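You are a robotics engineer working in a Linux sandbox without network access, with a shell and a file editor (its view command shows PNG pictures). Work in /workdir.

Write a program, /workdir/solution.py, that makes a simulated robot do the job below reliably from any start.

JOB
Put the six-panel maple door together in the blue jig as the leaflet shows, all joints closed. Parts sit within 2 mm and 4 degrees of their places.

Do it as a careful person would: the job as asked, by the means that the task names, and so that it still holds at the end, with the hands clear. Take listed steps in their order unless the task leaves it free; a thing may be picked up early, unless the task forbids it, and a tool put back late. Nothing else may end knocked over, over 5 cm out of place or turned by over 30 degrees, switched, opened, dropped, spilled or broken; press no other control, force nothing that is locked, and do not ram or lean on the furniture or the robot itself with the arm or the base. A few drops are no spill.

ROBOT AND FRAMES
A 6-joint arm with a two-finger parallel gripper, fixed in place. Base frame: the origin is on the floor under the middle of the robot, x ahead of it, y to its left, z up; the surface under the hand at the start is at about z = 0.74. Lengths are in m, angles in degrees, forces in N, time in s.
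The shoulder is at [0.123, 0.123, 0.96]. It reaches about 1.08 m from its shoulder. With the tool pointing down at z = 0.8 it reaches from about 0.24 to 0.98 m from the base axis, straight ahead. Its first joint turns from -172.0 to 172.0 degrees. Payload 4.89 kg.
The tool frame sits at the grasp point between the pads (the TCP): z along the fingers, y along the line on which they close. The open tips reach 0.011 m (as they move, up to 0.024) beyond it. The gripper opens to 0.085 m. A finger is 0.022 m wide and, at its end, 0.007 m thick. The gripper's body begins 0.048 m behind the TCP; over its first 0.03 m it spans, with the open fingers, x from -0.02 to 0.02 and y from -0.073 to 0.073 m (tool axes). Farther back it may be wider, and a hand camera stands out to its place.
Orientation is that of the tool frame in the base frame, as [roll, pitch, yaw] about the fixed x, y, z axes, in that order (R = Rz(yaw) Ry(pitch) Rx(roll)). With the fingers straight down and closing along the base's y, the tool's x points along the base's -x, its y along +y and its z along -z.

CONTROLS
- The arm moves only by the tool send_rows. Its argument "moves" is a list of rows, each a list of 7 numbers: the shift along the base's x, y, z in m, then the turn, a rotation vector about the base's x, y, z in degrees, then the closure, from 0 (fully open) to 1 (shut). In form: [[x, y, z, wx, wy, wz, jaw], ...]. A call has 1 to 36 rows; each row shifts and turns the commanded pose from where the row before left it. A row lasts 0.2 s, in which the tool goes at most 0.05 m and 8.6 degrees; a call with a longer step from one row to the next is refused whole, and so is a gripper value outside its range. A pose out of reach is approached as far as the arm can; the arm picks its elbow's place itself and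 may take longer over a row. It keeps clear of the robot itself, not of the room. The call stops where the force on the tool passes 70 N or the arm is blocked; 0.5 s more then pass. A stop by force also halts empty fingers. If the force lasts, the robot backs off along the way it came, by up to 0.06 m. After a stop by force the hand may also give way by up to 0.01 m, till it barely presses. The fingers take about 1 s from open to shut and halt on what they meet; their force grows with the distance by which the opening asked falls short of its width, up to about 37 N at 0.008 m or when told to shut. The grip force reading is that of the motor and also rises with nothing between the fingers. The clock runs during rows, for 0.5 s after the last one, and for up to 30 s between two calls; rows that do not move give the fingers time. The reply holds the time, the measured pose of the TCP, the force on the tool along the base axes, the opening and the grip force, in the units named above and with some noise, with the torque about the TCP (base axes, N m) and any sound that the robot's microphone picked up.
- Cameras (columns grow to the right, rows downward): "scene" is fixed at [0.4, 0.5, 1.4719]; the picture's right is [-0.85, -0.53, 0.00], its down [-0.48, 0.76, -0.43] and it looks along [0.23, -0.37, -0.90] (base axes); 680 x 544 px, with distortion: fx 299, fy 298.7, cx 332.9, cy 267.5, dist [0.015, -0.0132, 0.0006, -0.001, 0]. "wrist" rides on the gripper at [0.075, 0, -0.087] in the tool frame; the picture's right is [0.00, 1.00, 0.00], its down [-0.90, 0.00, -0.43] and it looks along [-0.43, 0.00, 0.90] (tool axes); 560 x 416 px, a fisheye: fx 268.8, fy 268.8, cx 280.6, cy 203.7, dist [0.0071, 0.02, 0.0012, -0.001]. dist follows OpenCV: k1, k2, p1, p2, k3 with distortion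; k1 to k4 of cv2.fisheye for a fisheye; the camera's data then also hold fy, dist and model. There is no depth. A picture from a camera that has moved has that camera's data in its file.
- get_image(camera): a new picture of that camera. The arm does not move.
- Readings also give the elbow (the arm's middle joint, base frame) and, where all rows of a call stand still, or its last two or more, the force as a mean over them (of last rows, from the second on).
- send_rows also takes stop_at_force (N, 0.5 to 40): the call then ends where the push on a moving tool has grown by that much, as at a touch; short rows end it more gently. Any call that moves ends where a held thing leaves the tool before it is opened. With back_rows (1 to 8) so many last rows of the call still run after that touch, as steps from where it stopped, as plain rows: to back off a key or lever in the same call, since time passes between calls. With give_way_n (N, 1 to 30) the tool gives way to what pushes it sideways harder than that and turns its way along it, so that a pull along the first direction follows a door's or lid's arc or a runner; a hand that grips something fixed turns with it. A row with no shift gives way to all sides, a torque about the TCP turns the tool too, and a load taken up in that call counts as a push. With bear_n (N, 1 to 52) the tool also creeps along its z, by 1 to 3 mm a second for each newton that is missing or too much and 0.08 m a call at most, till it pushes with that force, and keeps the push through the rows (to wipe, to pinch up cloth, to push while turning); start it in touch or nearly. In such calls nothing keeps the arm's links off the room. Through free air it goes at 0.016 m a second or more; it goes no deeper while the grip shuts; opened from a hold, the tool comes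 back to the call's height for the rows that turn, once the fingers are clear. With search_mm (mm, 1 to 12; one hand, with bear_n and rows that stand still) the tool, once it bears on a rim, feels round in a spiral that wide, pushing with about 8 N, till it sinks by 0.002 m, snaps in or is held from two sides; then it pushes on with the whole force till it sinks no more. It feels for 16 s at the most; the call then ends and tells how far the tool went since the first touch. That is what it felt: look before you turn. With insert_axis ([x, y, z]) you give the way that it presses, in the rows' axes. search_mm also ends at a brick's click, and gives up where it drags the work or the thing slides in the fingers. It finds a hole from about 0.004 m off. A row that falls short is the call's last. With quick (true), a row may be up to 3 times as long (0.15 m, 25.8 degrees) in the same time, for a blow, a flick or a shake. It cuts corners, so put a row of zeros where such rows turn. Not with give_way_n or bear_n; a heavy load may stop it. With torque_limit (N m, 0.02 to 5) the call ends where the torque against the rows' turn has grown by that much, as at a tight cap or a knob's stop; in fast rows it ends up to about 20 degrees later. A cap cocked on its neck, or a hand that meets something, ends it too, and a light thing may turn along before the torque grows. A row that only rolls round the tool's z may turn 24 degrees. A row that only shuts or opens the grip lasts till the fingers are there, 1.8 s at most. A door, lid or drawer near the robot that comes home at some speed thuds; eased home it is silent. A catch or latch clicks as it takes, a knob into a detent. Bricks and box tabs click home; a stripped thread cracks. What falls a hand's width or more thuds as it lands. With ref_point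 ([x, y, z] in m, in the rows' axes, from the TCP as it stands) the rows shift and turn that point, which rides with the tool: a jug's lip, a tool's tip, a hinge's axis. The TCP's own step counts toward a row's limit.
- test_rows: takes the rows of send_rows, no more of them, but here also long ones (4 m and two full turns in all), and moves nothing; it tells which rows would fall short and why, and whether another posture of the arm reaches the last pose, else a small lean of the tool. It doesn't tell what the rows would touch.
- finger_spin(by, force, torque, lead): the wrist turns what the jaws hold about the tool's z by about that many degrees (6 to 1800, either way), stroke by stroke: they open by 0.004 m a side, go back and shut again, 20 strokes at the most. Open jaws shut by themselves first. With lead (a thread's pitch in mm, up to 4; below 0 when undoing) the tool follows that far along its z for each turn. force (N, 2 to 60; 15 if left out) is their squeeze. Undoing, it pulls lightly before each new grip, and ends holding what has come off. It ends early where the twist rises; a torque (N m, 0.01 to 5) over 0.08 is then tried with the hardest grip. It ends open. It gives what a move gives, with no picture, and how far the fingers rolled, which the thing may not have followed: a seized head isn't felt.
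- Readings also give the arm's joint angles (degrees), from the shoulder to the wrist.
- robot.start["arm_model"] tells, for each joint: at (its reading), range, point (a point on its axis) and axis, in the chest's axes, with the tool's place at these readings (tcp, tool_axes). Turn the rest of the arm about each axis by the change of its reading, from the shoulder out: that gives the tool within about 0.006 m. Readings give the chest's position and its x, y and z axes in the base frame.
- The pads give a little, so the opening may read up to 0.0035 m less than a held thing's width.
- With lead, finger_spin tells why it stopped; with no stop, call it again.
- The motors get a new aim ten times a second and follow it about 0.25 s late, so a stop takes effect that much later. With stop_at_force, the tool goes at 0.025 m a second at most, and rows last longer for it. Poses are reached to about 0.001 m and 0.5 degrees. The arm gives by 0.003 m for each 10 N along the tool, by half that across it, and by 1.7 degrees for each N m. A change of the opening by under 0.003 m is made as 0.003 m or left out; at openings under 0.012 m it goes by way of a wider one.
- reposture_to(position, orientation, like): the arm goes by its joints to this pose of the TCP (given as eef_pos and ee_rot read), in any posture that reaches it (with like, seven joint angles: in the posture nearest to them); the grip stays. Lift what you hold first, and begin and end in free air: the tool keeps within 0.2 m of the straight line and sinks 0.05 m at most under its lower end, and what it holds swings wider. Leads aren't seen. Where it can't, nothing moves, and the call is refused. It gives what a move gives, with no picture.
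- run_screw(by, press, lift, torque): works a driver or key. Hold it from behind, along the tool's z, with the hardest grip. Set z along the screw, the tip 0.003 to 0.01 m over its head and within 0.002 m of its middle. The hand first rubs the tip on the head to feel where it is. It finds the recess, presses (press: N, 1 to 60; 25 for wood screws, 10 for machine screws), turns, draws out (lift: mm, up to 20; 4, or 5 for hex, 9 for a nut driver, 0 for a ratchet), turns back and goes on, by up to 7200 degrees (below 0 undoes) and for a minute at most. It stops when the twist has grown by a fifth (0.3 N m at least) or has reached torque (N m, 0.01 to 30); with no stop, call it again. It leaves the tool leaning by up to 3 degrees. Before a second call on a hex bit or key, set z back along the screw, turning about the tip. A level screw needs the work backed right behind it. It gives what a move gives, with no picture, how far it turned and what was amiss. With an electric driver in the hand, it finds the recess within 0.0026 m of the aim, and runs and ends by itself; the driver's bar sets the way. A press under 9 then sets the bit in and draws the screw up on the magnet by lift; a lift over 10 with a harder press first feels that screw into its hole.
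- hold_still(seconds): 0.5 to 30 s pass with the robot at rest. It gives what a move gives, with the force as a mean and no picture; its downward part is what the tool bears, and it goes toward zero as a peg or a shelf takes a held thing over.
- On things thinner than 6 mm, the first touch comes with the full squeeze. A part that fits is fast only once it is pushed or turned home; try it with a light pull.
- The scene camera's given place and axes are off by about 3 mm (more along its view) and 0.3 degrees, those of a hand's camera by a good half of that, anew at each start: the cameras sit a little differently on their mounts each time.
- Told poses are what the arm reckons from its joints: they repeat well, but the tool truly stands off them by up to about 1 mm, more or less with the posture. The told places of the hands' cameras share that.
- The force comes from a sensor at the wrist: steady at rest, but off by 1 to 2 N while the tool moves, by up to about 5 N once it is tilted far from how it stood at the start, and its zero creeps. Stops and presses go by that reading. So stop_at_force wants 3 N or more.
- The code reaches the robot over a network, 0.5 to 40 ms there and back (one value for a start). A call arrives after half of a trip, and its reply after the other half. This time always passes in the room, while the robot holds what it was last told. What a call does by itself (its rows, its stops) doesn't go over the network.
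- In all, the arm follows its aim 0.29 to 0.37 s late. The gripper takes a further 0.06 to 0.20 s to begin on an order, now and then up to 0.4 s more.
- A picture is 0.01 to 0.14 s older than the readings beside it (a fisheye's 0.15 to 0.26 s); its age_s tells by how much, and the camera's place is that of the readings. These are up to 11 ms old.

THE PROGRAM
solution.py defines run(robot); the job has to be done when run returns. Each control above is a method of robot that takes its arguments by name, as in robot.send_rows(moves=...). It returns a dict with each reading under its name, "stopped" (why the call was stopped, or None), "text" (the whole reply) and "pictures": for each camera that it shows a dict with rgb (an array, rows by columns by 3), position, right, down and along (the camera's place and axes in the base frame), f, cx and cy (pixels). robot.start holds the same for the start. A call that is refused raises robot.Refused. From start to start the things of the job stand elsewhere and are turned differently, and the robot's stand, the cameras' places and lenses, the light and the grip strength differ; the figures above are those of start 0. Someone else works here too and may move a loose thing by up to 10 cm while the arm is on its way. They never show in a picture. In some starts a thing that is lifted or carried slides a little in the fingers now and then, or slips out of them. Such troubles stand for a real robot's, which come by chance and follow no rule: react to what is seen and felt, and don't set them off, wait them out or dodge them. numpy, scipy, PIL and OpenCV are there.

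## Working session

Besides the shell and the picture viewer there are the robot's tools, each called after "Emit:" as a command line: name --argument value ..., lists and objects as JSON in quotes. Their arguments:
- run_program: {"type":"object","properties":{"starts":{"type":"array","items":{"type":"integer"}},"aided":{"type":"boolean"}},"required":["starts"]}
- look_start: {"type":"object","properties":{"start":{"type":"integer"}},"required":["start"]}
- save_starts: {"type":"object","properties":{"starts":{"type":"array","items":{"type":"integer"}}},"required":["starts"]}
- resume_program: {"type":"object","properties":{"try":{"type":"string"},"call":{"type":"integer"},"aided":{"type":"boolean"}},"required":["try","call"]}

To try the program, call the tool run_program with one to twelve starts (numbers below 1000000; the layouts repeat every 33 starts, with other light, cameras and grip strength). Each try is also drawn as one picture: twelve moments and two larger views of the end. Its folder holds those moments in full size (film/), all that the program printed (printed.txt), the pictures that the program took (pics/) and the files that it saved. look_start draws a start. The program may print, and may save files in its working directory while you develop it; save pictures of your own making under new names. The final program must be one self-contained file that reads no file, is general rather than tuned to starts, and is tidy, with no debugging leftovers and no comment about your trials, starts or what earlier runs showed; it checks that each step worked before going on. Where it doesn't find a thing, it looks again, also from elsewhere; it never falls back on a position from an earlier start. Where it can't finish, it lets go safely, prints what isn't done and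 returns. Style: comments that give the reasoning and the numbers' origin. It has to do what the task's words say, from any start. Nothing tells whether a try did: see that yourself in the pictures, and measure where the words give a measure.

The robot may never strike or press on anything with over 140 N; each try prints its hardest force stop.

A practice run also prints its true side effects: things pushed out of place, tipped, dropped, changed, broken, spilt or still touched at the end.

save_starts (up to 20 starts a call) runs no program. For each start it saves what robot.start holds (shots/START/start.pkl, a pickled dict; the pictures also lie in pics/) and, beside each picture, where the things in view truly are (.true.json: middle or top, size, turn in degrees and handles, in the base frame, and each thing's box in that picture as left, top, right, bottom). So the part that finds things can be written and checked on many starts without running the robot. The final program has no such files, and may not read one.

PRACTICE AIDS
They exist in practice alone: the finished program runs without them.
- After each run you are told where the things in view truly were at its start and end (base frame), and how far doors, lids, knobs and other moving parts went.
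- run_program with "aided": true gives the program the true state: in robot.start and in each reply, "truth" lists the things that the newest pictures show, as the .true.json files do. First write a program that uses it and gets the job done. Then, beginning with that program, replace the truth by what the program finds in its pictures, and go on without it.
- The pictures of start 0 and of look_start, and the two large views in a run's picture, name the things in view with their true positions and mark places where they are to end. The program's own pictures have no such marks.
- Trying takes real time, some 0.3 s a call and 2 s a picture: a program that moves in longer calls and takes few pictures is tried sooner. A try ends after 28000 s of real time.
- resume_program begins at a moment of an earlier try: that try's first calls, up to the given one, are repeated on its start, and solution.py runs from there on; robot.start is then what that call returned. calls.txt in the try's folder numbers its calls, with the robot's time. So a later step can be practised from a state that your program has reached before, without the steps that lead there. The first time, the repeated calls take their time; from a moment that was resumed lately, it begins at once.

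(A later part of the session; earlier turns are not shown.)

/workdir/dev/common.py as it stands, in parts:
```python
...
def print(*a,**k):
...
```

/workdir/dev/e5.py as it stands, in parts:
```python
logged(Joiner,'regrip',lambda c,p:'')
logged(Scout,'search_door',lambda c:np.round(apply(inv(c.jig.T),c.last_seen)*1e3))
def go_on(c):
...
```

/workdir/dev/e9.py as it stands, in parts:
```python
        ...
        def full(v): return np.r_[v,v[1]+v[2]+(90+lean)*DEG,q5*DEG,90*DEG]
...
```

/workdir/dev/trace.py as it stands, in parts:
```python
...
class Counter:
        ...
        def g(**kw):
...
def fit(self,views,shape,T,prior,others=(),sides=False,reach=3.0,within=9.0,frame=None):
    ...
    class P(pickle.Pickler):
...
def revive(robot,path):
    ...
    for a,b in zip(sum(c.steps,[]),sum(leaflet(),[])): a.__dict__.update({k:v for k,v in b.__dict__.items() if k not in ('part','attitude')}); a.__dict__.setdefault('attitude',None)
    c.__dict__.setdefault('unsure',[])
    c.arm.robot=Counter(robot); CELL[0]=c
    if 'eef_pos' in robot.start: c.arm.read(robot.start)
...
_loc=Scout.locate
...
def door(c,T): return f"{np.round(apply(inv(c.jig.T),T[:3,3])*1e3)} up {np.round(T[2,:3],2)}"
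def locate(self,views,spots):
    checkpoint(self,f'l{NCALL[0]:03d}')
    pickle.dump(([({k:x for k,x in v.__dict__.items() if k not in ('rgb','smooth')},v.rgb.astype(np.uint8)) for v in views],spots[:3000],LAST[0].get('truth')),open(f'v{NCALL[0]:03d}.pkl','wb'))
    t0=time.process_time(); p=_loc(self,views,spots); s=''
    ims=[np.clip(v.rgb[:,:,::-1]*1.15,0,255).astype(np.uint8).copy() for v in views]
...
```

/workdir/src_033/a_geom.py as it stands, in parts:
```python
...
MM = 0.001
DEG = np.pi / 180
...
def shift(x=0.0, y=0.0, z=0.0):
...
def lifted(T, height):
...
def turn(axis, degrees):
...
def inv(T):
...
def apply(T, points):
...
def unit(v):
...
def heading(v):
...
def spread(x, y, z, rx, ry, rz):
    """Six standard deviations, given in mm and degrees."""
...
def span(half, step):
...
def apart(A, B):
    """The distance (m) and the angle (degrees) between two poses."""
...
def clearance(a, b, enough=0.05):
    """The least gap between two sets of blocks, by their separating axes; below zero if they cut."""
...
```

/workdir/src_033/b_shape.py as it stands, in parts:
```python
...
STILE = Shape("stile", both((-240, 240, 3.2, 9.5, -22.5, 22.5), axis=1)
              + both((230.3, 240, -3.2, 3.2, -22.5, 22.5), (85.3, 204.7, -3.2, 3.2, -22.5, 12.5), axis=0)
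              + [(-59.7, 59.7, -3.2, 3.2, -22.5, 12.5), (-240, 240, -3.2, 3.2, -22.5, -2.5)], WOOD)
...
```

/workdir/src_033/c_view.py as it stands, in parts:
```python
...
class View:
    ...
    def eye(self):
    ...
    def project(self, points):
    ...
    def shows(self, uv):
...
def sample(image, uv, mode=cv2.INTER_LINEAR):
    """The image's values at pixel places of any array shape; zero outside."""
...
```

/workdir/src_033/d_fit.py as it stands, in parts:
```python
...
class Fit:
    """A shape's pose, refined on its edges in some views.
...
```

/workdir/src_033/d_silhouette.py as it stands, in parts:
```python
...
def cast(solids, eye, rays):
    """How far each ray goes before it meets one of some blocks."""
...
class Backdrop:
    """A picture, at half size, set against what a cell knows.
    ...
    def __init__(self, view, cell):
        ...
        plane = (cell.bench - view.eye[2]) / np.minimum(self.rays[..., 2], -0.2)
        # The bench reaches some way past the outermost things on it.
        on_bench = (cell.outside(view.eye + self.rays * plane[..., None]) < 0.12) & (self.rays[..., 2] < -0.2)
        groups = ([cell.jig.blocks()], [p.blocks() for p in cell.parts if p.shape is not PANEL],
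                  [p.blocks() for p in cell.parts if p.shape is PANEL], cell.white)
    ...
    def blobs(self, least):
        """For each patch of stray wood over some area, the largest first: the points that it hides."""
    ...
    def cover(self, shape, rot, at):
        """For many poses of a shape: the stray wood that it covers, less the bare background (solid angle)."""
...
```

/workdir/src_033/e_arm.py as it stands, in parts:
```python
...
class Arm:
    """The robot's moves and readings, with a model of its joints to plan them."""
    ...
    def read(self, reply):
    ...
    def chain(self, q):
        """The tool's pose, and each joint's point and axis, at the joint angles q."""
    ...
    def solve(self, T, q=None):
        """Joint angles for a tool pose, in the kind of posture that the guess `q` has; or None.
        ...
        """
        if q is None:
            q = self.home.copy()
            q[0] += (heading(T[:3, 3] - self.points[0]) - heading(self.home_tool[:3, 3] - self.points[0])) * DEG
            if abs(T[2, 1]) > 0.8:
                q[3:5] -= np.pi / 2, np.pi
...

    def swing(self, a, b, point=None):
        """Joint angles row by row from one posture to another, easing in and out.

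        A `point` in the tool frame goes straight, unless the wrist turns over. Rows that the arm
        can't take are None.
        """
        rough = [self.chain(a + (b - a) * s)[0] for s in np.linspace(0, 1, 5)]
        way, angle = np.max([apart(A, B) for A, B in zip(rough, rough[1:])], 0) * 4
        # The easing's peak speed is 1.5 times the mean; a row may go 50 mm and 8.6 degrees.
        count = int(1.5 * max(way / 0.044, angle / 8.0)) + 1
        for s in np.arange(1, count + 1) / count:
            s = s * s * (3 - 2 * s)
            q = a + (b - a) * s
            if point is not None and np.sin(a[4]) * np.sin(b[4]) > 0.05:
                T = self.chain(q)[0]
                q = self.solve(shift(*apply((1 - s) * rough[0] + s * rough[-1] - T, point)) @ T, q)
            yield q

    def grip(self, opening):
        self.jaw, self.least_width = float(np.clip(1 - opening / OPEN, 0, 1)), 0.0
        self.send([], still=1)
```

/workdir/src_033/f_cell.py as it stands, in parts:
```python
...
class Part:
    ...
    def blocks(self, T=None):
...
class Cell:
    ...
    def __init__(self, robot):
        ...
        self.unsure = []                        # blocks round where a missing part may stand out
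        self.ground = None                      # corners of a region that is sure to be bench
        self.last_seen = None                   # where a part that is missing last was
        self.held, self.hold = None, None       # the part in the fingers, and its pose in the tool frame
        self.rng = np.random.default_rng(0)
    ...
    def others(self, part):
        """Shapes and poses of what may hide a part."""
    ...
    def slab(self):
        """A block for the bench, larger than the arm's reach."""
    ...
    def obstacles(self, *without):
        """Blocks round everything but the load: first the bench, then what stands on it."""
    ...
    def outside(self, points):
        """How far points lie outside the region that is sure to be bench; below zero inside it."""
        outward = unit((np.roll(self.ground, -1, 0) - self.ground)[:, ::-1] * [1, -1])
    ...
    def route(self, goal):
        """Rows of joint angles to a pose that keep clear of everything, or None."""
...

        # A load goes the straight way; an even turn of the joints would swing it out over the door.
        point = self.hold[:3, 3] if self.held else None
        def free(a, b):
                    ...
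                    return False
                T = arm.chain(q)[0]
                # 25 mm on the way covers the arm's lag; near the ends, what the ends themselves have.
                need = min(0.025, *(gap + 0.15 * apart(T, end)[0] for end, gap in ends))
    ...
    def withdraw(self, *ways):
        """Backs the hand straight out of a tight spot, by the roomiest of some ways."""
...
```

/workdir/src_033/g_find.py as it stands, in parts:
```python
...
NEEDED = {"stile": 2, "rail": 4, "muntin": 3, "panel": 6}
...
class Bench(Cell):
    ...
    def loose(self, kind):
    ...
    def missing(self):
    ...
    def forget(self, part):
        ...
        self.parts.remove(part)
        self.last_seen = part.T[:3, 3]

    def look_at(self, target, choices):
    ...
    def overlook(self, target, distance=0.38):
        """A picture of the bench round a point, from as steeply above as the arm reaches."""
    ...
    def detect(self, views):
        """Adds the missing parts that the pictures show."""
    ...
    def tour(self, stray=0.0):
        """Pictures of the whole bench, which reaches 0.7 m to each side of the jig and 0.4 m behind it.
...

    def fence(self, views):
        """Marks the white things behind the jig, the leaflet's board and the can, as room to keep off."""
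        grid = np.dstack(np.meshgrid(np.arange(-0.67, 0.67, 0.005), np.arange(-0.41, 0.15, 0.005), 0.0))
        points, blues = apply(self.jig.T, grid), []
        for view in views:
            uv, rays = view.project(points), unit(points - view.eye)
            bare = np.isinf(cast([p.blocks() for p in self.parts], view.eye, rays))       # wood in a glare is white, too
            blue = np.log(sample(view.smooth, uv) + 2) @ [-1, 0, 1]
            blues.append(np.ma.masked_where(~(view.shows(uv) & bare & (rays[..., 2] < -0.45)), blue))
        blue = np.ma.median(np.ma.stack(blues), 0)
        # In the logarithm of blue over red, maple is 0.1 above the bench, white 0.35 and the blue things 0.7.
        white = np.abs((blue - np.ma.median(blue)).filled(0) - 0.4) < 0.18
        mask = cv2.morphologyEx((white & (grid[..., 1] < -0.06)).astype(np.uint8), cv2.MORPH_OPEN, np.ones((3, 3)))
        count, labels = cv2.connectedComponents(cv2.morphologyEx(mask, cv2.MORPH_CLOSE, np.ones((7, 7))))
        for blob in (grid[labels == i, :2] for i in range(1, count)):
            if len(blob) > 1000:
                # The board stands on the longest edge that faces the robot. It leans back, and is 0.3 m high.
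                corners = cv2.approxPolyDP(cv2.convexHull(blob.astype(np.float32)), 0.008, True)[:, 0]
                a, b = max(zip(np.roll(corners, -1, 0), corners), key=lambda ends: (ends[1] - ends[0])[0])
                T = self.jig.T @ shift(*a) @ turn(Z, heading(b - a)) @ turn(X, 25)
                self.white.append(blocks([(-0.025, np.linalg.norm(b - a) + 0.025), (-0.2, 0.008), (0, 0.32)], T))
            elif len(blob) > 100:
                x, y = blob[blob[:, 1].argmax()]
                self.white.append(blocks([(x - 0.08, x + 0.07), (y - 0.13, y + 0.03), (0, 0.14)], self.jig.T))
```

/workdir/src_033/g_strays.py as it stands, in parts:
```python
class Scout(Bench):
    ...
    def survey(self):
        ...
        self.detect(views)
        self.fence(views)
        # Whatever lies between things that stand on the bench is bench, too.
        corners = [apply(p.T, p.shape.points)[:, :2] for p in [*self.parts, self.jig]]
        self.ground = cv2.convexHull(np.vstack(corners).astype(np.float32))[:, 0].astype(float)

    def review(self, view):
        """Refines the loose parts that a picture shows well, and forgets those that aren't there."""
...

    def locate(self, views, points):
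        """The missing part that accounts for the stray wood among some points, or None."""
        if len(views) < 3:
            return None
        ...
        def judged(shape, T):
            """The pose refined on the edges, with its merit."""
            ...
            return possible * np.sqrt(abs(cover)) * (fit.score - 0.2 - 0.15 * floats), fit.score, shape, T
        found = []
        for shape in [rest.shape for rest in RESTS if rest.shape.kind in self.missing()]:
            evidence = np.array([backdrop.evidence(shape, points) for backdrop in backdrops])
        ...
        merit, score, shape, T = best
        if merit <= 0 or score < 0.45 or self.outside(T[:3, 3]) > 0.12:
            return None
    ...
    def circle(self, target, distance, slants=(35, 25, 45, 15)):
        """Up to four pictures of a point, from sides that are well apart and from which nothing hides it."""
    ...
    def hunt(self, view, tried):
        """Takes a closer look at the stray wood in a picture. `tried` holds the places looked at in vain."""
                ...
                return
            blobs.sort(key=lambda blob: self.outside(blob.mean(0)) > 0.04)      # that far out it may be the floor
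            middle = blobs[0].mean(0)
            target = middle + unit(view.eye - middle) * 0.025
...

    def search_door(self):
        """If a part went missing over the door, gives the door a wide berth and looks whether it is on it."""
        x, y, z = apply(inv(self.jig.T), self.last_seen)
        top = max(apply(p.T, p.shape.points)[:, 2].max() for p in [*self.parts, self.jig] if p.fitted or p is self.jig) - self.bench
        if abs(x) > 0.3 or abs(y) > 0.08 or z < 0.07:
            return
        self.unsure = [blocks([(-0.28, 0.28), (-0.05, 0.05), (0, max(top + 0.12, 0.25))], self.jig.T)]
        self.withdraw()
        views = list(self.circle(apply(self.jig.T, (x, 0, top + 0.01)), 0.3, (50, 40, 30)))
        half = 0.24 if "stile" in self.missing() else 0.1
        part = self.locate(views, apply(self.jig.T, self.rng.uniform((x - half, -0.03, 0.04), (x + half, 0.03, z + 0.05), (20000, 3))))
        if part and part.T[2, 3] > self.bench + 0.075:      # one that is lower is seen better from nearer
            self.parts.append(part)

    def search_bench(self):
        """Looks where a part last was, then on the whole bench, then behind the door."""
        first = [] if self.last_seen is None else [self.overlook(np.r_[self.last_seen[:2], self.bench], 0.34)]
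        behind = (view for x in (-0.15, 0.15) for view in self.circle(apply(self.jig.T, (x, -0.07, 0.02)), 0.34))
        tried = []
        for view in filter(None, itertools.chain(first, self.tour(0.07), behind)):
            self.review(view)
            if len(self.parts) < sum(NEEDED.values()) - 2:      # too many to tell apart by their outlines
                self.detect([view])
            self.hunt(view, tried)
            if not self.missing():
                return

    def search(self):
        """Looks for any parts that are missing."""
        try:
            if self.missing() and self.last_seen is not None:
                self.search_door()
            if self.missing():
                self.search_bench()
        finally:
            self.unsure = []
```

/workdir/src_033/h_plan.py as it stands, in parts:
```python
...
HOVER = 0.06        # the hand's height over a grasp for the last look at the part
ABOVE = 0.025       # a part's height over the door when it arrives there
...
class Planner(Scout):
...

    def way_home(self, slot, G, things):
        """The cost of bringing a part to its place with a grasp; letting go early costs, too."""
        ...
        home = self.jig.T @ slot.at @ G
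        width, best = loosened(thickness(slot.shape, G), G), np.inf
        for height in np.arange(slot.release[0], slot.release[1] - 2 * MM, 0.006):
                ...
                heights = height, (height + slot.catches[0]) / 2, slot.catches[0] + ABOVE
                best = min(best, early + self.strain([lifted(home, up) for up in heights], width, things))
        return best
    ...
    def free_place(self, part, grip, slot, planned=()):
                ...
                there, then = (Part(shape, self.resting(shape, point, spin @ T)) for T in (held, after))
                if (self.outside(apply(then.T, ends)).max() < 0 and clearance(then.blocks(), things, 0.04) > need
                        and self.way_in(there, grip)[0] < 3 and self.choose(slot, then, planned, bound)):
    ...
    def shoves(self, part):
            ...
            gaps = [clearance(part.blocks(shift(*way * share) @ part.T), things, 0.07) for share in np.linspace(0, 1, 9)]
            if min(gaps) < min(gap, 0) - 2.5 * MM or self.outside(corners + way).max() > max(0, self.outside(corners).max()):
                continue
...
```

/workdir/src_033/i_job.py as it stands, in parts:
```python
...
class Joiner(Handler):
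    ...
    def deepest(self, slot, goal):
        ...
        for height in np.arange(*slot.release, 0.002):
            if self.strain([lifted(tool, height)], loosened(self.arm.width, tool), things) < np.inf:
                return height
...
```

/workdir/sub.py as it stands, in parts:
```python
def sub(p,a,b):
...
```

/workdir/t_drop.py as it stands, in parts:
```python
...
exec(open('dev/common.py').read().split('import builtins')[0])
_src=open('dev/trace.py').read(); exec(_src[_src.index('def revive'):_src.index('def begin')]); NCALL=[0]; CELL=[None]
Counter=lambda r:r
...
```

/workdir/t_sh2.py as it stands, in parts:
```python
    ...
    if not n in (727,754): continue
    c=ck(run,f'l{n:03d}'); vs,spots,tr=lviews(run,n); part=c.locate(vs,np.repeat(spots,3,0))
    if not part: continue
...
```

View /workdir/view/a.png

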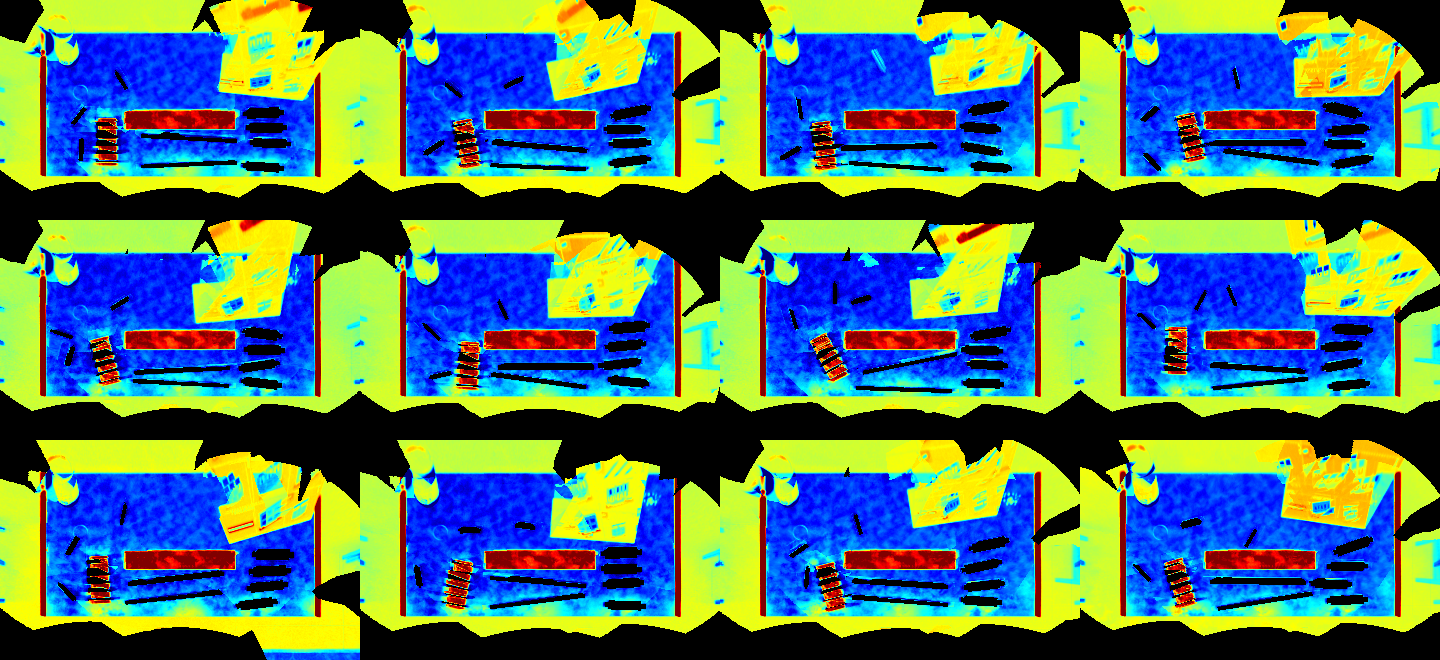

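```bash
cd /workdir && cat > /tmp/e.py <<'EOF'
from sub import *
cut('src/g_find.py','    def fence(self, views):',None,'''    def fence(self, views):
        """Marks the bench's edges and, as room to keep off, the white things on it: the leaflet's board and a can."""
        grid = np.dstack(np.meshgrid(span(0.9, 0.005), span(0.6, 0.005), 0.0))
        points, blues = apply(self.jig.T, grid), []
        for view in views:
            uv, rays = view.project(points), unit(points - view.eye)
            bare = np.isinf(cast([p.blocks() for p in self.parts], view.eye, rays))     # wood in a glare is white, too
            blue = np.log(sample(view.smooth, uv) + 2) @ [-1, 0, 1]
            blues.append(np.ma.masked_where(~(view.shows(uv) & bare & (rays[..., 2] < -0.45)), blue))
        blue = np.ma.median(np.ma.stack(blues), 0)
        blue -= np.ma.median(blue[np.linalg.norm(grid, axis=2) < 0.3])

        def patches(mask, finest, widest_gap):
            mask = cv2.morphologyEx(mask.filled(False).astype(np.uint8), cv2.MORPH_OPEN, np.ones((finest, finest)))
            count, labels = cv2.connectedComponents(cv2.morphologyEx(mask, cv2.MORPH_CLOSE, np.ones((widest_gap, widest_gap))))
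            return [grid[labels == i, :2].astype(np.float32) for i in range(1, count)]
        # In the logarithm of blue over red, maple is 0.1 above the bench, grey or white 0.35 and the blue things 0.7.
        corners = cv2.convexHull(cv2.boxPoints(cv2.minAreaRect(max(patches(blue < 0.2, 9, 1), key=len))))[:, 0]
        self.ground = apply(self.jig.T, np.c_[corners, np.zeros(4)])[:, :2]
        for blob in patches((np.abs(blue - 0.4) < 0.18) & (grid[..., 1] < -0.06) & (self.outside(points) < -0.015), 3, 7):
            if len(blob) > 1000:
                # The board stands on the longest edge that faces the robot. It leans back, and is 0.3 m high.
                corners = cv2.approxPolyDP(cv2.convexHull(blob), 0.008, True)[:, 0]
                a, b = max(zip(np.roll(corners, -1, 0), corners), key=lambda ends: (ends[1] - ends[0])[0])
                T = self.jig.T @ shift(*a) @ turn(Z, heading(b - a)) @ turn(X, 25)
                self.white.append(blocks([(-0.025, np.linalg.norm(b - a) + 0.025), (-0.2, 0.008), (0, 0.32)], T))
            elif len(blob) > 100:
                x, y = blob[blob[:, 1].argmax()]
                self.white.append(blocks([(x - 0.08, x + 0.07), (y - 0.13, y + 0.03), (0, 0.14)], self.jig.T))
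''')
sub('src/g_strays.py','''        self.fence(views)
        # Whatever lies between things that stand on the bench is bench, too.
        corners = [apply(p.T, p.shape.points)[:, :2] for p in [*self.parts, self.jig]]
        self.ground = cv2.convexHull(np.vstack(corners).astype(np.float32))[:, 0].astype(float)
''','''        self.fence(views)
''')
sub('src/g_strays.py',"self.outside(T[:3, 3]) > 0.12","self.outside(T[:3, 3]) > 0.03")
sub('src/g_strays.py','''            blobs.sort(key=lambda blob: self.outside(blob.mean(0)) > 0.04)      # that far out it may be the floor
''','')
sub('src/d_silhouette.py','''        # The bench reaches some way past the outermost things on it.
        on_bench = (cell.outside(view.eye + self.rays * plane[..., None]) < 0.12) & (self.rays[..., 2] < -0.2)
''','''        on_bench = (cell.outside(view.eye + self.rays * plane[..., None]) < -5 * MM) & (self.rays[..., 2] < -0.2)
''')
sub('src/f_cell.py',"# corners of a region that is sure to be bench","# the bench's corners, counter-clockwise")
sub('src/f_cell.py','"""How far points lie outside the region that is sure to be bench; below zero inside it."""','"""How far points lie past the bench\'s edges; below zero over the bench."""')
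sub('src/h_plan.py',"self.outside(apply(then.T, ends)).max() < 0 and","self.outside(apply(then.T, ends)).max() < -0.06 and")
sub('src/h_plan.py',"self.outside(corners + way).max() > max(0, self.outside(corners).max())","self.outside(corners + way).max() > max(-0.04, self.outside(corners).max())")
EOF
PYTHONPATH=. python3 /tmp/e.py && cat > t_gr2.py <<'EOF'
from t_gr import *
for f in sorted(glob.glob('runs/0[23][2-9]_*/c0.pkl')):
    run=f.split('/')[1]
    if int(run[:3])<25: continue
    try: c=ck(run,'c0'); vs=tourviews(run,c)
    except Exception as e: continue
    old=c.white; c.white=[]; c.fence(vs); g=apply(inv(c.jig.T),np.c_[c.ground,np.zeros(4)])[:,:2]
    d=[round(min(np.abs(o[0,:6]-w[0,:6]).max() for w in c.white)*1e3) for o in old]
    print(run[2:].replace('start',''),np.round(np.r_[g.min(0),g.max(0)]*1e3).astype(int).tolist(),len(c.white),d,end=' | ',flush=True)
EOF
timeout 560 python3 t_gr2.py
```

```text
5_66 [-678, -444, 673, 280] 2 [19, 35] | 5_67 [-670, -440, 670, 280] 3 [55, 40] | 5_68 [-670, -435, 670, 275] 2 [69, 40] | 5_69 [-669, -435, 311, 275] 2 [167, 180, 25] | 5_70 [-675, -440, 335, 280] 2 [90, 30] | 5_71 [-670, -440, 360, 275] 2 [64, 25] | 5_72 [-678, -445, 673, 281] 2 [3, 40] | 5_73 [-670, -435, 670, 275] 2 [11, 15] | 5_76 [-670, -436, 670, 274] 2 [179, 144, 5] | 5_77 [-670, -440, 320, 280] 2 [90, 25] | 5_78 [-670, -439, 670, 276] 2 [6, 15] | 5_80 [-670, -436, 510, 274] 2 [27, 20] | 8_100 [-670, -440, 670, 280] 2 [45, 18] | 8_101 [-670, -439, 670, 276] 2 [0, 0] | 8_102 [-671, -439, 309, 276] 2 [0, 155] | 8_103 [-680, -440, 335, 280] 2 [5, 88] | 8_104 [-670, -440, 360, 275] 2 [15, 62] | 8_105 [-680, -440, 670, 280] 2 [5, 67] | 8_106 [-670, -434, 670, 276] 2 [0, 7] | 8_109 [-670, -435, 670, 275] 2 [0, 10] | 8_110 [-683, -451, 327, 282] 2 [5, 84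] | 8_111 [-700, -440, 670, 275] 2 [5, 8] | 8_113 [-670, -435, 510, 275] 2 [0, 15] | 8_99 [-707, -444, 673, 280] 2 [15, 2] | 3_132 [-678, -444, 673, 280] 2 [5, 2] | 3_133 [-670, -434, 670, 276] 2 [15, 15] | 3_134 [-671, -435, 669, 275] 2 [0, 0] | 3_135 [-670, -435, 310, 275] 2 [0, 153] | 3_136 [-670, -440, 335, 275] 2 [5, 88] | 3_137 [-670, -436, 360, 274] 2 [45, 65] | 3_138 [-695, -445, 670, 280] 2 [5, 5] | 3_139 [-670, -435, 670, 280] 2 [20, 7] | 3_142 [-670, -435, 670, 275] 2 [20, 10] | 3_143 [-670, -435, 325, 275] 2 [10, 80] | 3_144 [-675, -435, 670, 275] 2 [5, 6] | 3_146 [-670, -435, 510, 275] 2 [5, 18] | 
```

```bash
cd /workdir && cat > /tmp/e.py <<'EOF'
from sub import *
cut('src/g_find.py','        points, blues = apply(self.jig.T, grid), []','        # In the logarithm of blue over red, maple','''        points, blues, covered = apply(self.jig.T, grid), [], False
        for view in views:
            uv, rays = view.project(points), unit(points - view.eye)
            shown = view.shows(uv) & (rays[..., 2] < -0.45)
            wood = np.isfinite(cast([p.blocks() for p in self.parts], view.eye, rays))      # white, too, in a glare
            blues.append(np.ma.masked_where(~shown | wood, np.log(sample(view.smooth, uv) + 2) @ [-1, 0, 1]))
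            covered |= shown & wood
        blue = np.ma.median(np.ma.stack(blues), 0)
        blue = (blue - np.ma.median(blue[np.linalg.norm(grid, axis=2) < 0.3])).filled(np.where(covered, 0, np.inf))

        def patches(mask, finest, gap):
            mask = cv2.morphologyEx(mask.astype(np.uint8), cv2.MORPH_OPEN, np.ones((finest, finest)))
            count, labels = cv2.connectedComponents(cv2.morphologyEx(mask, cv2.MORPH_CLOSE, np.ones((gap, gap))))
            return [grid[labels == i, :2].astype(np.float32) for i in range(1, count)]
''')
EOF
PYTHONPATH=. python3 /tmp/e.py && timeout 560 python3 t_gr2.py
```

```text
5_66 [-675, -440, 670, 280] 2 [19, 35] | 5_67 [-670, -440, 670, 280] 3 [55, 40] | 5_68 [-673, -439, 673, 281] 2 [69, 40] | 5_69 [-672, -438, 673, 280] 2 [170, 24, 25] | 5_70 [-675, -440, 670, 280] 2 [2, 30] | 5_71 [-670, -440, 670, 280] 2 [12, 25] | 5_72 [-679, -445, 673, 282] 2 [3, 40] | 5_73 [-670, -435, 670, 275] 2 [11, 15] | 5_76 [-670, -436, 670, 274] 2 [179, 144, 5] | 5_77 [-670, -440, 670, 280] 2 [5, 25] | 5_78 [-670, -439, 670, 276] 2 [6, 15] | 5_80 [-670, -436, 670, 274] 2 [12, 20] | 8_100 [-670, -440, 670, 280] 2 [45, 18] | 8_101 [-670, -439, 670, 276] 2 [0, 0] | 8_102 [-671, -439, 669, 276] 2 [0, 0] | 8_103 [-680, -440, 670, 280] 2 [5, 3] | 8_104 [-670, -440, 670, 280] 2 [15, 5] | 8_105 [-680, -440, 670, 280] 2 [5, 67] | 8_106 [-670, -434, 670, 276] 2 [0, 7] | 8_109 [-670, -435, 670, 275] 2 [0, 10] | 8_110 [-670, -441, 670, 279] 2 [5, 0] | 8_111 [-700, -440, 670, 275] 2 [5, 8] | 8_113 [-670, -435, 670, 275] 2 [0, 0] | 8_99 [-707, -444, 673, 280] 2 [15, 2] | 3_132 [-678, -444, 673, 280] 2 [5, 2] | 3_133 [-670, -434, 670, 276] 2 [15, 15] | 3_134 [-671, -435, 669, 275] 2 [0, 0] | 3_135 [-670, -435, 670, 280] 2 [0, 0] | 3_136 [-670, -440, 670,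 275] 2 [5, 3] | 3_137 [-670, -436, 670, 279] 2 [45, 2] | 3_138 [-695, -445, 670, 280] 2 [5, 5] | 3_139 [-670, -435, 670, 280] 2 [20, 7] | 3_142 [-670, -435, 670, 275] 2 [20, 10] | 3_143 [-670, -435, 670, 275] 2 [10, 0] | 3_144 [-675, -435, 670, 275] 2 [5, 6] | 3_146 [-670, -435, 670, 275] 2 [5, 3] | 
```

```bash
cd /workdir && cat > /tmp/e.py <<'EOF'
from sub import *
sub('src/g_find.py','''                x, y = blob[blob[:, 1].argmax()]
                self.white.append(blocks([(x - 0.08, x + 0.07), (y - 0.13, y + 0.03), (0, 0.14)], self.jig.T))
''','''                x, y = blob[blob[:, 1] > blob[:, 1].max() - 0.012].mean(0)      # the can's foot
                self.white.append(blocks([(x - 0.075, x + 0.075), (y - 0.125, y + 0.035), (0, 0.14)], self.jig.T))
''')
EOF
PYTHONPATH=. python3 /tmp/e.py && cat > t_gr3.py <<'EOF'
from t_gr import *
ims=[]
for run in ('028_start105','025_start67','033_start137'):
    c=ck(run,'c0'); vs=tourviews(run,c); old=c.white; c.white=[]; c.fence(vs); col=[]
    for v in (vs[2],vs[4]):
        im=bgr(v); wblocks(im,v,np.vstack(old),(0,0,255)); wblocks(im,v,np.vstack(c.white),(0,255,0))
        g=np.c_[c.ground,np.full(4,c.bench)]
        for a,b in zip(g,np.roll(g,1,0)): cv2.polylines(im,[v.project(np.linspace(a,b,40)).astype(np.int32)],False,(255,0,0),1)
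        col.append(im)
    ims.append(np.vstack(col))
cv2.imwrite('view/a.png',np.hstack(ims))
EOF
python3 t_gr3.py
```

```text
(no output)
```

View /workdir/view/a.png

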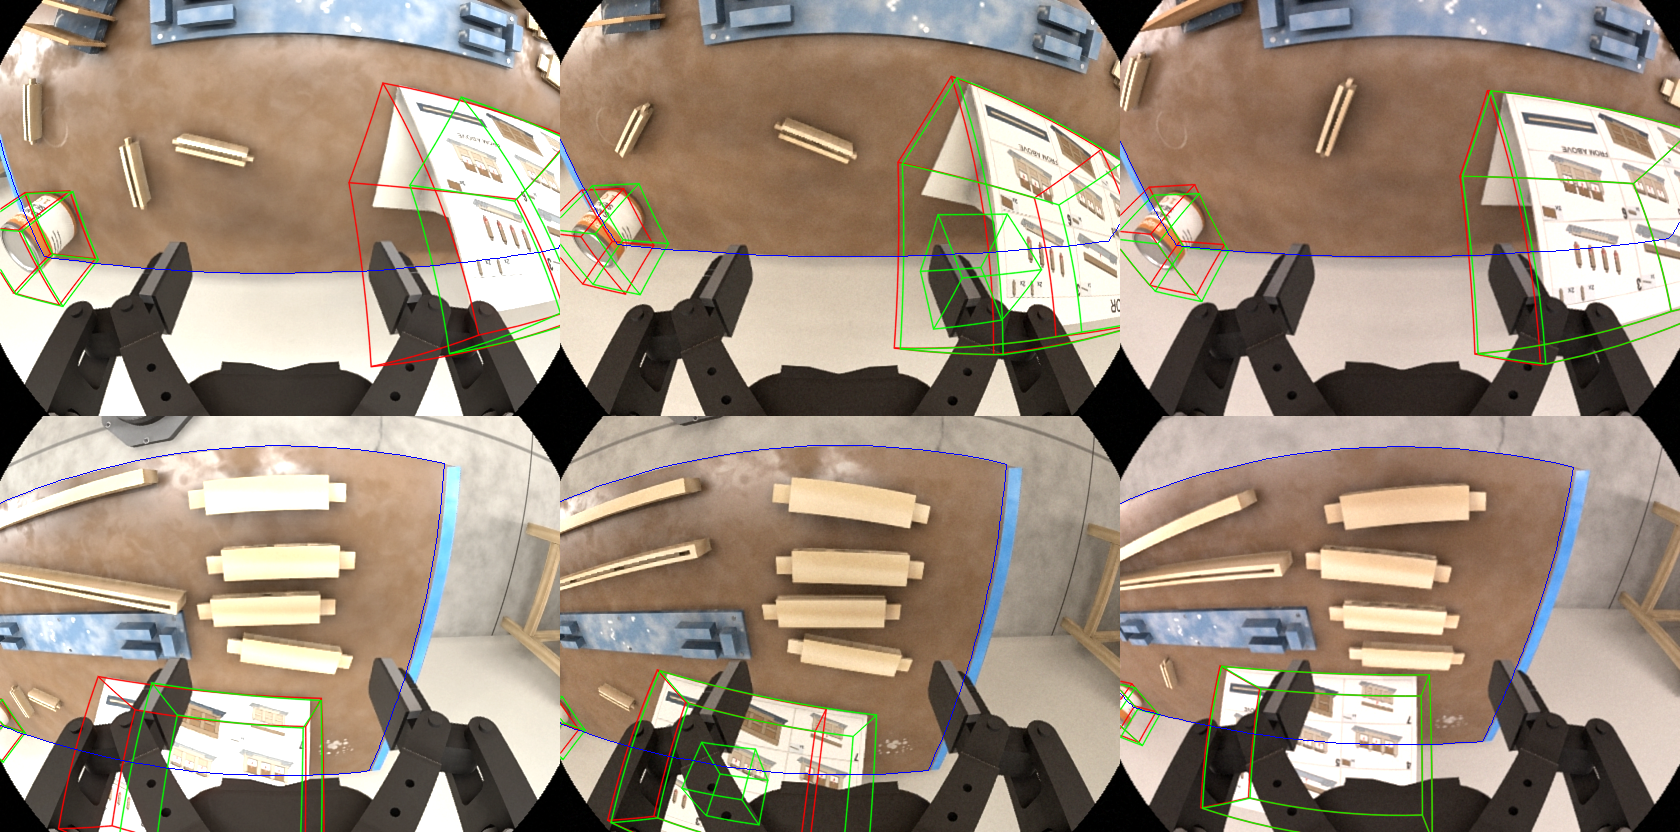

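```bash
cd /workdir && cat > /tmp/e.py <<'EOF'
from sub import *
sub('src/g_find.py','''                T = self.jig.T @ shift(*a) @ turn(Z, heading(b - a)) @ turn(X, 25)
                self.white.append(blocks([(-0.025, np.linalg.norm(b - a) + 0.025), (-0.2, 0.008), (0, 0.32)], T))
''','''                T = shift(*a) @ turn(Z, heading(b - a))
                x, y = ((blob - a) @ T[:2, :2]).T
                ends = x[y > -0.035].min() - 0.025, x[y > -0.035].max() + 0.025
                self.white.append(blocks([ends, (-0.2, 0.008), (0, 0.32)], self.jig.T @ T @ turn(X, 25)))
''')
# the load goes straight, also while the wrist turns over
cut('src/e_arm.py','    def swing(self, a, b, point=None):','    def grip(self, opening):','''    def swing(self, a, b, point=None):
        """Joint angles row by row from one posture to another, easing in and out.

        The first three joints keep a `point` of the tool frame as near to the straight way as they can.
        """
        def posture(share):
            q = a + (b - a) * share
            for _ in range(0 if point is None else 4):
                tool, points, axes = self.chain(q)
                at, moves = apply(tool, point), np.eye(6, 3)
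                moves[3] = -axes[:3] @ axes[3]      # the fourth joint undoes their tilt of the hand
                J = np.cross(axes, at - points).T @ moves
                q = q + moves @ np.linalg.solve(J.T @ J + 1e-3 * np.eye(3), J.T @ (apply(start + share * way, point) - at))
                q -= moves[:, 2] * min(q[2] - 14 * DEG, 0)
            return q
        start, way = self.chain(a)[0], self.chain(b)[0] - self.chain(a)[0]
        rough = [self.chain(posture(share))[0] for share in np.linspace(0, 1, 7)]
        length, angle = np.max([apart(A, B) for A, B in zip(rough, rough[1:])], 0) * 6
        # The easing's peak speed is 1.5 times the mean; a row may go 50 mm and 8.6 degrees.
        count = int(1.5 * max(length / 0.044, angle / 8.0)) + 1
        return (posture(s * s * (3 - 2 * s)) for s in np.arange(1, count + 1) / count)

''')
sub('src/f_cell.py','''                if q is None:
                    return False
                T = arm.chain(q)[0]
''','''                T = arm.chain(q)[0]
''')
sub('src/f_cell.py',"would swing it out over the door.","would swing it over the door or off the bench.")
# both openings on the way down
sub('src/h_plan.py','''    def way_home(self, slot, G, things):''','''    def strain_down(self, poses, width, things):
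        """The cost of some poses with the fingers on a part, or with them loosened, whichever is more."""
        cost = self.strain(poses, loosened(width, poses[0]), things)
        return cost if cost == np.inf else max(cost, self.strain(poses, width, things))

    def way_home(self, slot, G, things):''')
sub('src/h_plan.py',"width, best = loosened(thickness(slot.shape, G), G), np.inf","width, best = thickness(slot.shape, G), np.inf")
sub('src/h_plan.py',"best = min(best, early + self.strain([lifted(home, up) for up in heights], width, things))","best = min(best, early + self.strain_down([lifted(home, up) for up in heights], width, things))")
sub('src/i_job.py',"if self.strain([lifted(tool, height)], loosened(self.arm.width, tool), things) < np.inf:","if self.strain_down([lifted(tool, height)], self.arm.width, things) < np.inf:")
EOF
PYTHONPATH=. python3 /tmp/e.py && timeout 560 python3 t_gr2.py | sed -E 's/\[-[0-9]+, -[0-9]+, [0-9]+, [0-9]+\] //g'; cat t_route.py | head -30
```

```text
5_66 2 [14, 37] | 5_67 3 [62, 50] | 5_68 2 [78, 56] | 5_69 2 [175, 9, 31] | 5_70 2 [6, 37] | 5_71 2 [4, 21] | 5_72 2 [5, 37] | 5_73 2 [13, 19] | 5_76 2 [171, 171, 23] | 5_77 2 [4, 20] | 5_78 2 [13, 17] | 5_80 2 [11, 19] | 8_100 2 [21, 23] | 8_101 2 [3, 7] | 8_102 2 [10, 13] | 8_103 2 [7, 8] | 8_104 2 [16, 5] | 8_105 2 [8, 4] | 8_106 2 [23, 10] | 8_109 2 [4, 12] | 8_110 2 [8, 5] | 8_111 2 [6, 13] | 8_113 2 [2, 4] | 8_99 2 [23, 10] | 3_132 2 [6, 8] | 3_133 2 [12, 8] | 3_134 2 [3, 8] | 3_135 2 [10, 15] | 3_136 2 [6, 8] | 3_137 2 [21, 0] | 3_138 2 [7, 5] | 3_139 2 [6, 9] | 3_142 2 [6, 14] | 3_143 2 [13, 5] | 3_144 2 [6, 13] | 3_146 2 [13, 2] | from t_drop import *
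c=revive(Nobody(),'runs/024_start36/d0.pkl'); arm=c.arm
D=inv(c.jig.T)
for p in c.parts: print(p.shape.name,p.fitted,np.round(apply(D,p.T[:3,3])*1e3))
slots=sum(c.steps,[]); print([s.name for s in slots if not s.part])
slot=[s for s in slots if not s.part and s.shape is MUNTIN][0]
plan=c.prepare(slot); part=plan.part
print(plan.cost,np.round(apply(D,part.T[:3,3])*1e3))
c.held,c.hold=part,inv(plan.grip); arm.width=0.019
arm.T=lifted(part.T@plan.grip,0.11)
goal=lifted(c.target(slot)@shift(0,0.0315)@plan.attitude,slot.catches[0]+ABOVE)@inv(c.hold)
a,b=arm.solve(arm.T),arm.solve(goal); print(a/DEG,b/DEG,c.room(arm.T),c.room(goal))
print(c.route(goal) is not None)
import pickle
e=pickle.load(open('runs/024_start36/e0.pkl','rb')); print(e['new'])
for k in c.keep_off: print(np.round(apply(D,k[0,:3])*1e3),np.round(k[0,3:6]*1e3))
for yaw in range(-175,-160,2):
  pass
for dq in (-3,-1,0,1,3):
    arm.T=lifted(part.T@plan.grip,0.11)@turn(Z,dq); print(dq,arm.solve(arm.T)/DEG, c.route(goal) is not None)
```

```bash
cd /workdir && cat > t_sw.py <<'EOF'
from t_ck import *
_o={}; exec(''.join(open(p).read() for p in sorted(glob.glob('/workdir/src_033/[a-y]_*.py'))),_o)
new=Arm.swing
def old(self,a,b,point=None):
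    for q in _o['Arm'].swing(self,a,b,point): yield q if q is not None else a+np.r_[0,1.5,0,0,0,0]
rng=np.random.default_rng(1)
for run,cn in (('033_start143','c13'),('033_start132','c5'),('033_start136','c9'),('033_start139','c14'),('033_start135','c11'),('033_start142','c2')):
    c=ck(run,cn); arm=c.arm; slot=next(s for s in sum(c.steps,[]) if not s.part); n=0
    part=[p for p in c.loose(slot.shape.kind) if p.shape is slot.shape][0]
    for k in range(30):
        if n==4: break
        if k:
            long=slot.shape is STILE
            part.T=c.resting(part.shape,apply(c.jig.T,(rng.uniform(-.3,.3)*(0.3 if long else 1),rng.uniform(.1,.22),0)),turn(Z,90+rng.uniform(-1,1)*(8 if long else 90))@shapes_attitudes(part.shape)[1])
            if clearance(part.blocks(),c.obstacles(part)[1:])<0.01: continue
        c.held=None; plan=c.choose(slot,part)
        if not plan: continue
        n+=1; c.held,c.hold=part,inv(plan.grip); arm.width=thickness(part.shape,plan.grip)
        arm.T=lifted(part.T@plan.grip,HOVER); arm.q=arm.solve(arm.T)
        aside = shift(0, 0.022 + part.shape.half[1] if part.shape.kind in ("panel", "muntin") else 0, 0)
        goal=lifted(c.target(slot)@aside@plan.attitude,slot.catches[0]+ABOVE)@inv(c.hold); s=f'{run[9:]} {slot.shape.kind} {np.round(apply(inv(c.jig.T),part.T[:3,3])[:2]*1e3)} flip {int(np.sign(arm.solve(goal)[4])!=np.sign(arm.q[4]))}'
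        for f in (old,new):
            Arm.swing=f; t0=time.time(); rows=c.route(goal)
            if rows is None: s+=' | None'; continue
            Ts=[arm.chain(q)[0] for q in [arm.q]+rows]; st=np.max([apart(A,B) for A,B in zip(Ts,Ts[1:])],0); P=np.array([(T@c.hold)[:3,3] for T in Ts])
            s+=f' | n {len(rows)} step {st[0]*1e3:.0f} {st[1]:.1f} edge {-c.outside(P).max()*1e3:.0f} top {(P[:,2].max()-c.bench)*1e3:.0f} end {apart(Ts[-1],goal)[0]*1e3:.1f} {time.time()-t0:.0f}s'
        print(s,flush=True)
EOF
timeout 570 python3 t_sw.py
```

```text
143 panel [-28. 116.] flip 1 | n 55 step 25 6.4 edge 17 top 397 end 0.0 0s | n 55 step 38 7.3 edge 130 top 358 end 0.0 1s
143 panel [-178.  131.] flip 1 | n 49 step 31 6.3 edge 60 top 396 end 0.0 0s | n 47 step 38 7.2 edge 114 top 358 end 0.0 0s
143 panel [-134.  119.] flip 1 | n 46 step 32 6.5 edge 51 top 397 end 0.0 0s | n 47 step 38 7.1 edge 126 top 358 end 0.0 0s
143 panel [-276.  163.] flip 1 | n 47 step 35 7.0 edge 78 top 405 end 0.0 0s | n 50 step 34 7.0 edge 78 top 408 end 0.0 0s
132 panel [-365.  167.] flip 0 | n 16 step 41 0.0 edge 56 top 358 end 0.0 0s | n 16 step 41 0.2 edge 56 top 358 end 0.0 0s
132 panel [278. 118.] flip 1 | n 53 step 26 7.0 edge 39 top 395 end 0.0 0s | n 53 step 41 8.1 edge 135 top 408 end 0.0 1s
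132 panel [-201.  145.] flip 1 | n 49 step 25 6.5 edge 73 top 351 end 0.0 0s | n 44 step 38 7.8 edge 93 top 358 end 0.0 0s
132 panel [115. 121.] flip 1 | n 42 step 29 7.5 edge 32 top 358 end 0.0 0s | n 48 step 41 7.7 edge 127 top 358 end 0.0 0s
136 muntin [-586.  -30.] flip 0 | n 31 step 38 1.1 edge 42 top 331 end 0.0 0s | n 28 step 42 1.8 edge 42 top 331 end 0.0 1s
136 muntin [298. 129.] flip 1 | n 62 step 25 6.8 edge -34 top 398 end 0.0 0s | n 57 step 38 7.7 edge 34 top 331 end 0.0 1s
136 muntin [-256.  131.] flip 1 | None | n 48 step 25 7.9 edge 91 top 331 end 0.0 0s
136 muntin [119. 115.] flip 1 | n 55 step 25 6.7 edge -12 top 366 end 0.0 0s | n 50 step 38 7.9 edge 29 top 331 end 0.0 1s
139 stile [-19. 252.] flip 0 | n 18 step 36 0.8 edge -2 top 339 end 0.0 0s | n 16 step 41 0.9 edge -2 top 339 end 0.0 0s
139 stile [-14. 180.] flip 1 | n 44 step 34 7.9 edge -28 top 397 end 0.0 0s | n 51 step 34 7.2 edge 70 top 339 end 0.0 1s
139 stile [ 16. 201.] flip 1 | n 45 step 34 7.8 edge -52 top 397 end 0.0 0s | n 51 step 34 7.3 edge 49 top 339 end 0.0 1s
139 stile [-24. 154.] flip 1 | n 44 step 34 7.8 edge -6 top 397 end 0.0 0s | n 50 step 34 7.3 edge 96 top 339 end 0.0 0s
135 panel [-346.  105.] flip 0 | n 15 step 41 1.6 edge 145 top 358 end 0.0 0s | n 15 step 41 1.7 edge 145 top 358 end 0.0 0s
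142 rail [429. 131.] flip 0 | n 28 step 31 7.8 edge 90 top 236 end 0.0 0s | n 29 step 30 7.5 edge 90 top 236 end 0.0 0s
```

```bash
cd /workdir && cat > /tmp/e.py <<'EOF'
from sub import *
sub('src/e_arm.py',"max(length / 0.044, angle / 8.0)","max(length / 0.044, angle / 7.6)")
sub('src/f_cell.py',"        self.last_seen = None                   # where a part that is missing last was\n","        self.lost = None                        # the part that last went missing, as it then was\n")
sub('src/g_find.py',"        self.last_seen = part.T[:3, 3]\n","        self.lost = part\n")
sub('src/g_strays.py','''    def locate(self, views, points):
        """The missing part that accounts for the stray wood among some points, or None."""
''','''    def locate(self, views, points, guesses=()):
        """The missing part that accounts for the stray wood among some points, or None.

        `guesses` are shapes with poses that are likely enough to be tried in any case.
        """
''')
sub('src/g_strays.py',"        found = []\n        for shape in [rest","        found = [judged(shape, T) for shape, T in guesses]\n        for shape in [rest")
cut('src/g_strays.py','    def search_door(self):','\x00' if 0 else None,'''    def search_door(self):
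        """If a part went missing over the door, gives the door a wide berth and looks whether it is on it."""
        lost, standing = self.lost, [self.jig, *(p for p in self.parts if p.fitted)]
        x, y, z = apply(inv(self.jig.T), lost.T[:3, 3])
        if abs(x) > 0.3 or abs(y) > 0.08 or z < 0.07:
            return
        top = max(apply(p.T, p.shape.points)[:, 2].max() for p in standing) - self.bench
        self.unsure = [blocks([(-0.28, 0.28), (-0.05, 0.05), (0, max(top + 0.12, 0.25))], self.jig.T)]
        self.withdraw()
        views = list(self.circle(apply(self.jig.T, (x, 0, top + 0.01)), 0.3, (50, 40, 30)))
        half = lost.shape.half.max() + 0.03
        points = apply(self.jig.T, self.rng.uniform((x - half, -0.03, 0.04), (x + half, 0.03, z + 0.05), (20000, 3)))
        # It may well have dropped straight into a groove.
        part = self.locate(views, points, [(lost.shape, lifted(lost.T, -fall)) for fall in np.arange(0, z - 0.03, 0.005)])
        if part and part.T[2, 3] > self.bench + 0.075:      # one that is lower is seen better from nearer
            self.parts.append(part)

    def search_bench(self):
        """Looks where a part last was, then on the whole bench, then behind the door."""
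        first = [self.overlook(np.r_[self.lost.T[:2, 3], self.bench], 0.34)] if self.lost else []
        behind = (view for x in (-0.15, 0.15) for view in self.circle(apply(self.jig.T, (x, -0.07, 0.02)), 0.34))
        tried = []
        for view in filter(None, itertools.chain(first, self.tour(0.07), behind)):
            self.review(view)
            if len(self.parts) < sum(NEEDED.values()) - 2:      # too many to tell apart by their outlines
                self.detect([view])
            self.hunt(view, tried)
            if not self.missing():
                return

    def search(self):
        """Looks for any parts that are missing."""
        if self.lost and self.lost.shape.kind not in self.missing():
            self.lost = None
        try:
            if self.lost:
                self.search_door()
            if self.missing():
                self.search_bench()
        finally:
            self.unsure = []
''')
sub('dev/drop.py',"c.last_seen","c.lost.T[:3,3]")
sub('dev/trace.py',"def locate(self,views,spots):","def locate(self,views,spots,guesses=()):")
sub('dev/trace.py',"p=_loc(self,views,spots)","p=_loc(self,views,spots,guesses)")
sub('dev/trace.py',"    c.__dict__.setdefault('unsure',[])\n","    c.__dict__.setdefault('unsure',[]); c.__dict__.setdefault('lost',None)\n    if len(c.ground)!=4: c.ground=apply(c.jig.T,[(-.67,-.435,0),(.67,-.435,0),(.67,.275,0),(-.67,.275,0)])[:,:2]\n")
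EOF
PYTHONPATH=. python3 /tmp/e.py && cat > t_top.py <<'EOF'
from t_ck import *
for run,ns,z in (('033_start133',(724,760),270),('033_start135',(667,705),271),('033_start137',(595,667),289),('033_start146',(689,),278)):
  for n in ns:
    c=ck(run,f'l{n:03d}'); vs,spots,tr=lviews(run,n); t0=time.time()
    T=c.jig.T@shift(0.001,0.001,z*MM)@OVER
    p=c.locate(vs,np.repeat(spots,3,0),[(STILE,lifted(T,-f)) for f in np.arange(0,z*MM-0.03,0.005)])
    H=c.jig.T@shift(0,0,0.2396)@OVER; fit=Fit(vs,STILE,H,spread(3,3,3,4,3,3),c.others(None),sides=True,reach=4.0)
    solids = np.vstack([c.slab(), *[blocks(q.shape.boxes, q.T) for q in [*c.parts, c.jig]]])
    print(run,n,p and door(c,p.T),f'{time.time()-t0:.0f}s | true: score {fit.score:.2f} n {fit.count}',door(c,fit.T),'cover',[round(float(Backdrop(v,c).cover(STILE,fit.T[None,:3,:3],fit.T[None,:3,3])[0]),3) for v in vs],'clear',round(clearance(blocks(STILE.boxes,fit.T),solids)*1e3,1),flush=True)
EOF
timeout 570 python3 t_top.py
```

```text
Traceback (most recent call last):
  File "/tmp/e.py", line 56, in <module>
    sub('dev/drop.py',"c.last_seen","c.lost.T[:3,3]")
    ~~~^^^^^^^^^^^^^^^^^^^^^^^^^^^^^^^^^^^^^^^^^^^^^^
  File "/workdir/sub.py", line 2, in sub
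    s=open(p).read(); assert s.count(a)==1,(p,s.count(a),a); open(p,'w').write(s.replace(a,b))
                             ^^^^^^^^^^^^^
AssertionError: ('dev/drop.py', 0, 'c.last_seen')
python3.13: can't open file '/workdir/t_top.py': [Errno 2] No such file or directory
```

```bash
cd /workdir && grep -n "last_seen" dev/*.py src/*.py | cut -c1-120; cat > /tmp/e.py <<'EOF'
from sub import *
sub('dev/e8.py',"c.last_seen","c.lost.T[:3,3]")
sub('dev/trace.py',"def locate(self,views,spots):","def locate(self,views,spots,guesses=()):")
sub('dev/trace.py',"p=_loc(self,views,spots)","p=_loc(self,views,spots,guesses)")
sub('dev/trace.py',"    c.__dict__.setdefault('unsure',[])\n","    c.__dict__.setdefault('unsure',[]); c.__dict__.setdefault('lost',None)\n    if len(c.ground)!=4: c.ground=apply(c.jig.T,[(-.67,-.435,0),(.67,-.435,0),(.67,.275,0),(-.67,.275,0)])[:,:2]\n")
EOF
PYTHONPATH=. python3 /tmp/e.py; cat > t_top.py <<'EOF'
from t_ck import *
for run,ns,z in (('033_start133',(724,760),270),('033_start135',(667,705),271),('033_start137',(595,667),289),('033_start146',(689,),278)):
  for n in ns:
    c=ck(run,f'l{n:03d}'); vs,spots,tr=lviews(run,n); t0=time.time()
    T=c.jig.T@shift(0.001,0.001,z*MM)@OVER
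    p=c.locate(vs,np.repeat(spots,3,0),[(STILE,lifted(T,-f)) for f in np.arange(0,z*MM-0.03,0.005)])
    H=c.jig.T@shift(0,0,0.2396)@OVER; fit=Fit(vs,STILE,H,spread(3,3,3,4,3,3),c.others(None),sides=True,reach=4.0)
    solids = np.vstack([c.slab(), *[blocks(q.shape.boxes, q.T) for q in [*c.parts, c.jig]]])
    print(run,n,p and door(c,p.T),f'{time.time()-t0:.0f}s | true: score {fit.score:.2f} n {fit.count}',door(c,fit.T),'cover',[round(float(Backdrop(v,c).cover(STILE,fit.T[None,:3,:3],fit.T[None,:3,3])[0]),3) for v in vs],'clear',round(clearance(blocks(STILE.boxes,fit.T),solids)*1e3,1),flush=True)
EOF
timeout 570 python3 t_top.py
```

```text
dev/e5.py:2:logged(Scout,'search_door',lambda c:np.round(apply(inv(c.jig.T),c.last_seen)*1e3))
033_start133 724 [  0.  -0. 239.] up [-0.  0. -1.] 32s | true: score 0.82 n 961 [  0.  -0. 239.] up [-0.  0. -1.] cover [0.003, 0.033, 0.009] clear -1.0
033_start133 760 [  1.  -0. 239.] up [-0.  0. -1.] 32s | true: score 0.81 n 963 [  1.  -0. 239.] up [-0.  0. -1.] cover [0.003, 0.035, 0.009] clear -1.0
033_start135 667 [  1.   0. 239.] up [ 0.  0. -1.] 35s | true: score 0.79 n 1001 [  1.   0. 239.] up [ 0.  0. -1.] cover [0.009, 0.027, 0.013] clear -0.9
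033_start135 705 [  1.  -0. 239.] up [-0.  0. -1.] 35s | true: score 0.83 n 962 [  0.  -0. 239.] up [-0.  0. -1.] cover [0.009, 0.025, 0.013] clear -0.9
033_start137 595 [  0.   0. 239.] up [-0.  0. -1.] 33s | true: score 0.84 n 960 [  0.   0. 239.] up [-0.  0. -1.] cover [0.006, 0.029, 0.0] clear -0.8
033_start137 667 [  0.   0. 240.] up [-0.  0. -1.] 33s | true: score 0.80 n 1005 [  0.   0. 240.] up [-0.  0. -1.] cover [0.007, 0.031, -0.0] clear -0.9
033_start146 689 [  1.   0. 239.] up [-0.  0. -1.] 32s | true: score 0.87 n 991 [  1.   0. 239.] up [-0.  0. -1.] cover [0.009, 0.056, 0.001] clear -1.0Traceback (most recent call last):
  File "/tmp/e.py", line 2, in <module>
    sub('dev/e8.py',"c.last_seen","c.lost.T[:3,3]")
    ~~~^^^^^^^^^^^^^^^^^^^^^^^^^^^^^^^^^^^^^^^^^^^^
  File "/workdir/sub.py", line 2, in sub
    s=open(p).read(); assert s.count(a)==1,(p,s.count(a),a); open(p,'w').write(s.replace(a,b))
                             ^^^^^^^^^^^^^
AssertionError: ('dev/e8.py', 0, 'c.last_seen')
```

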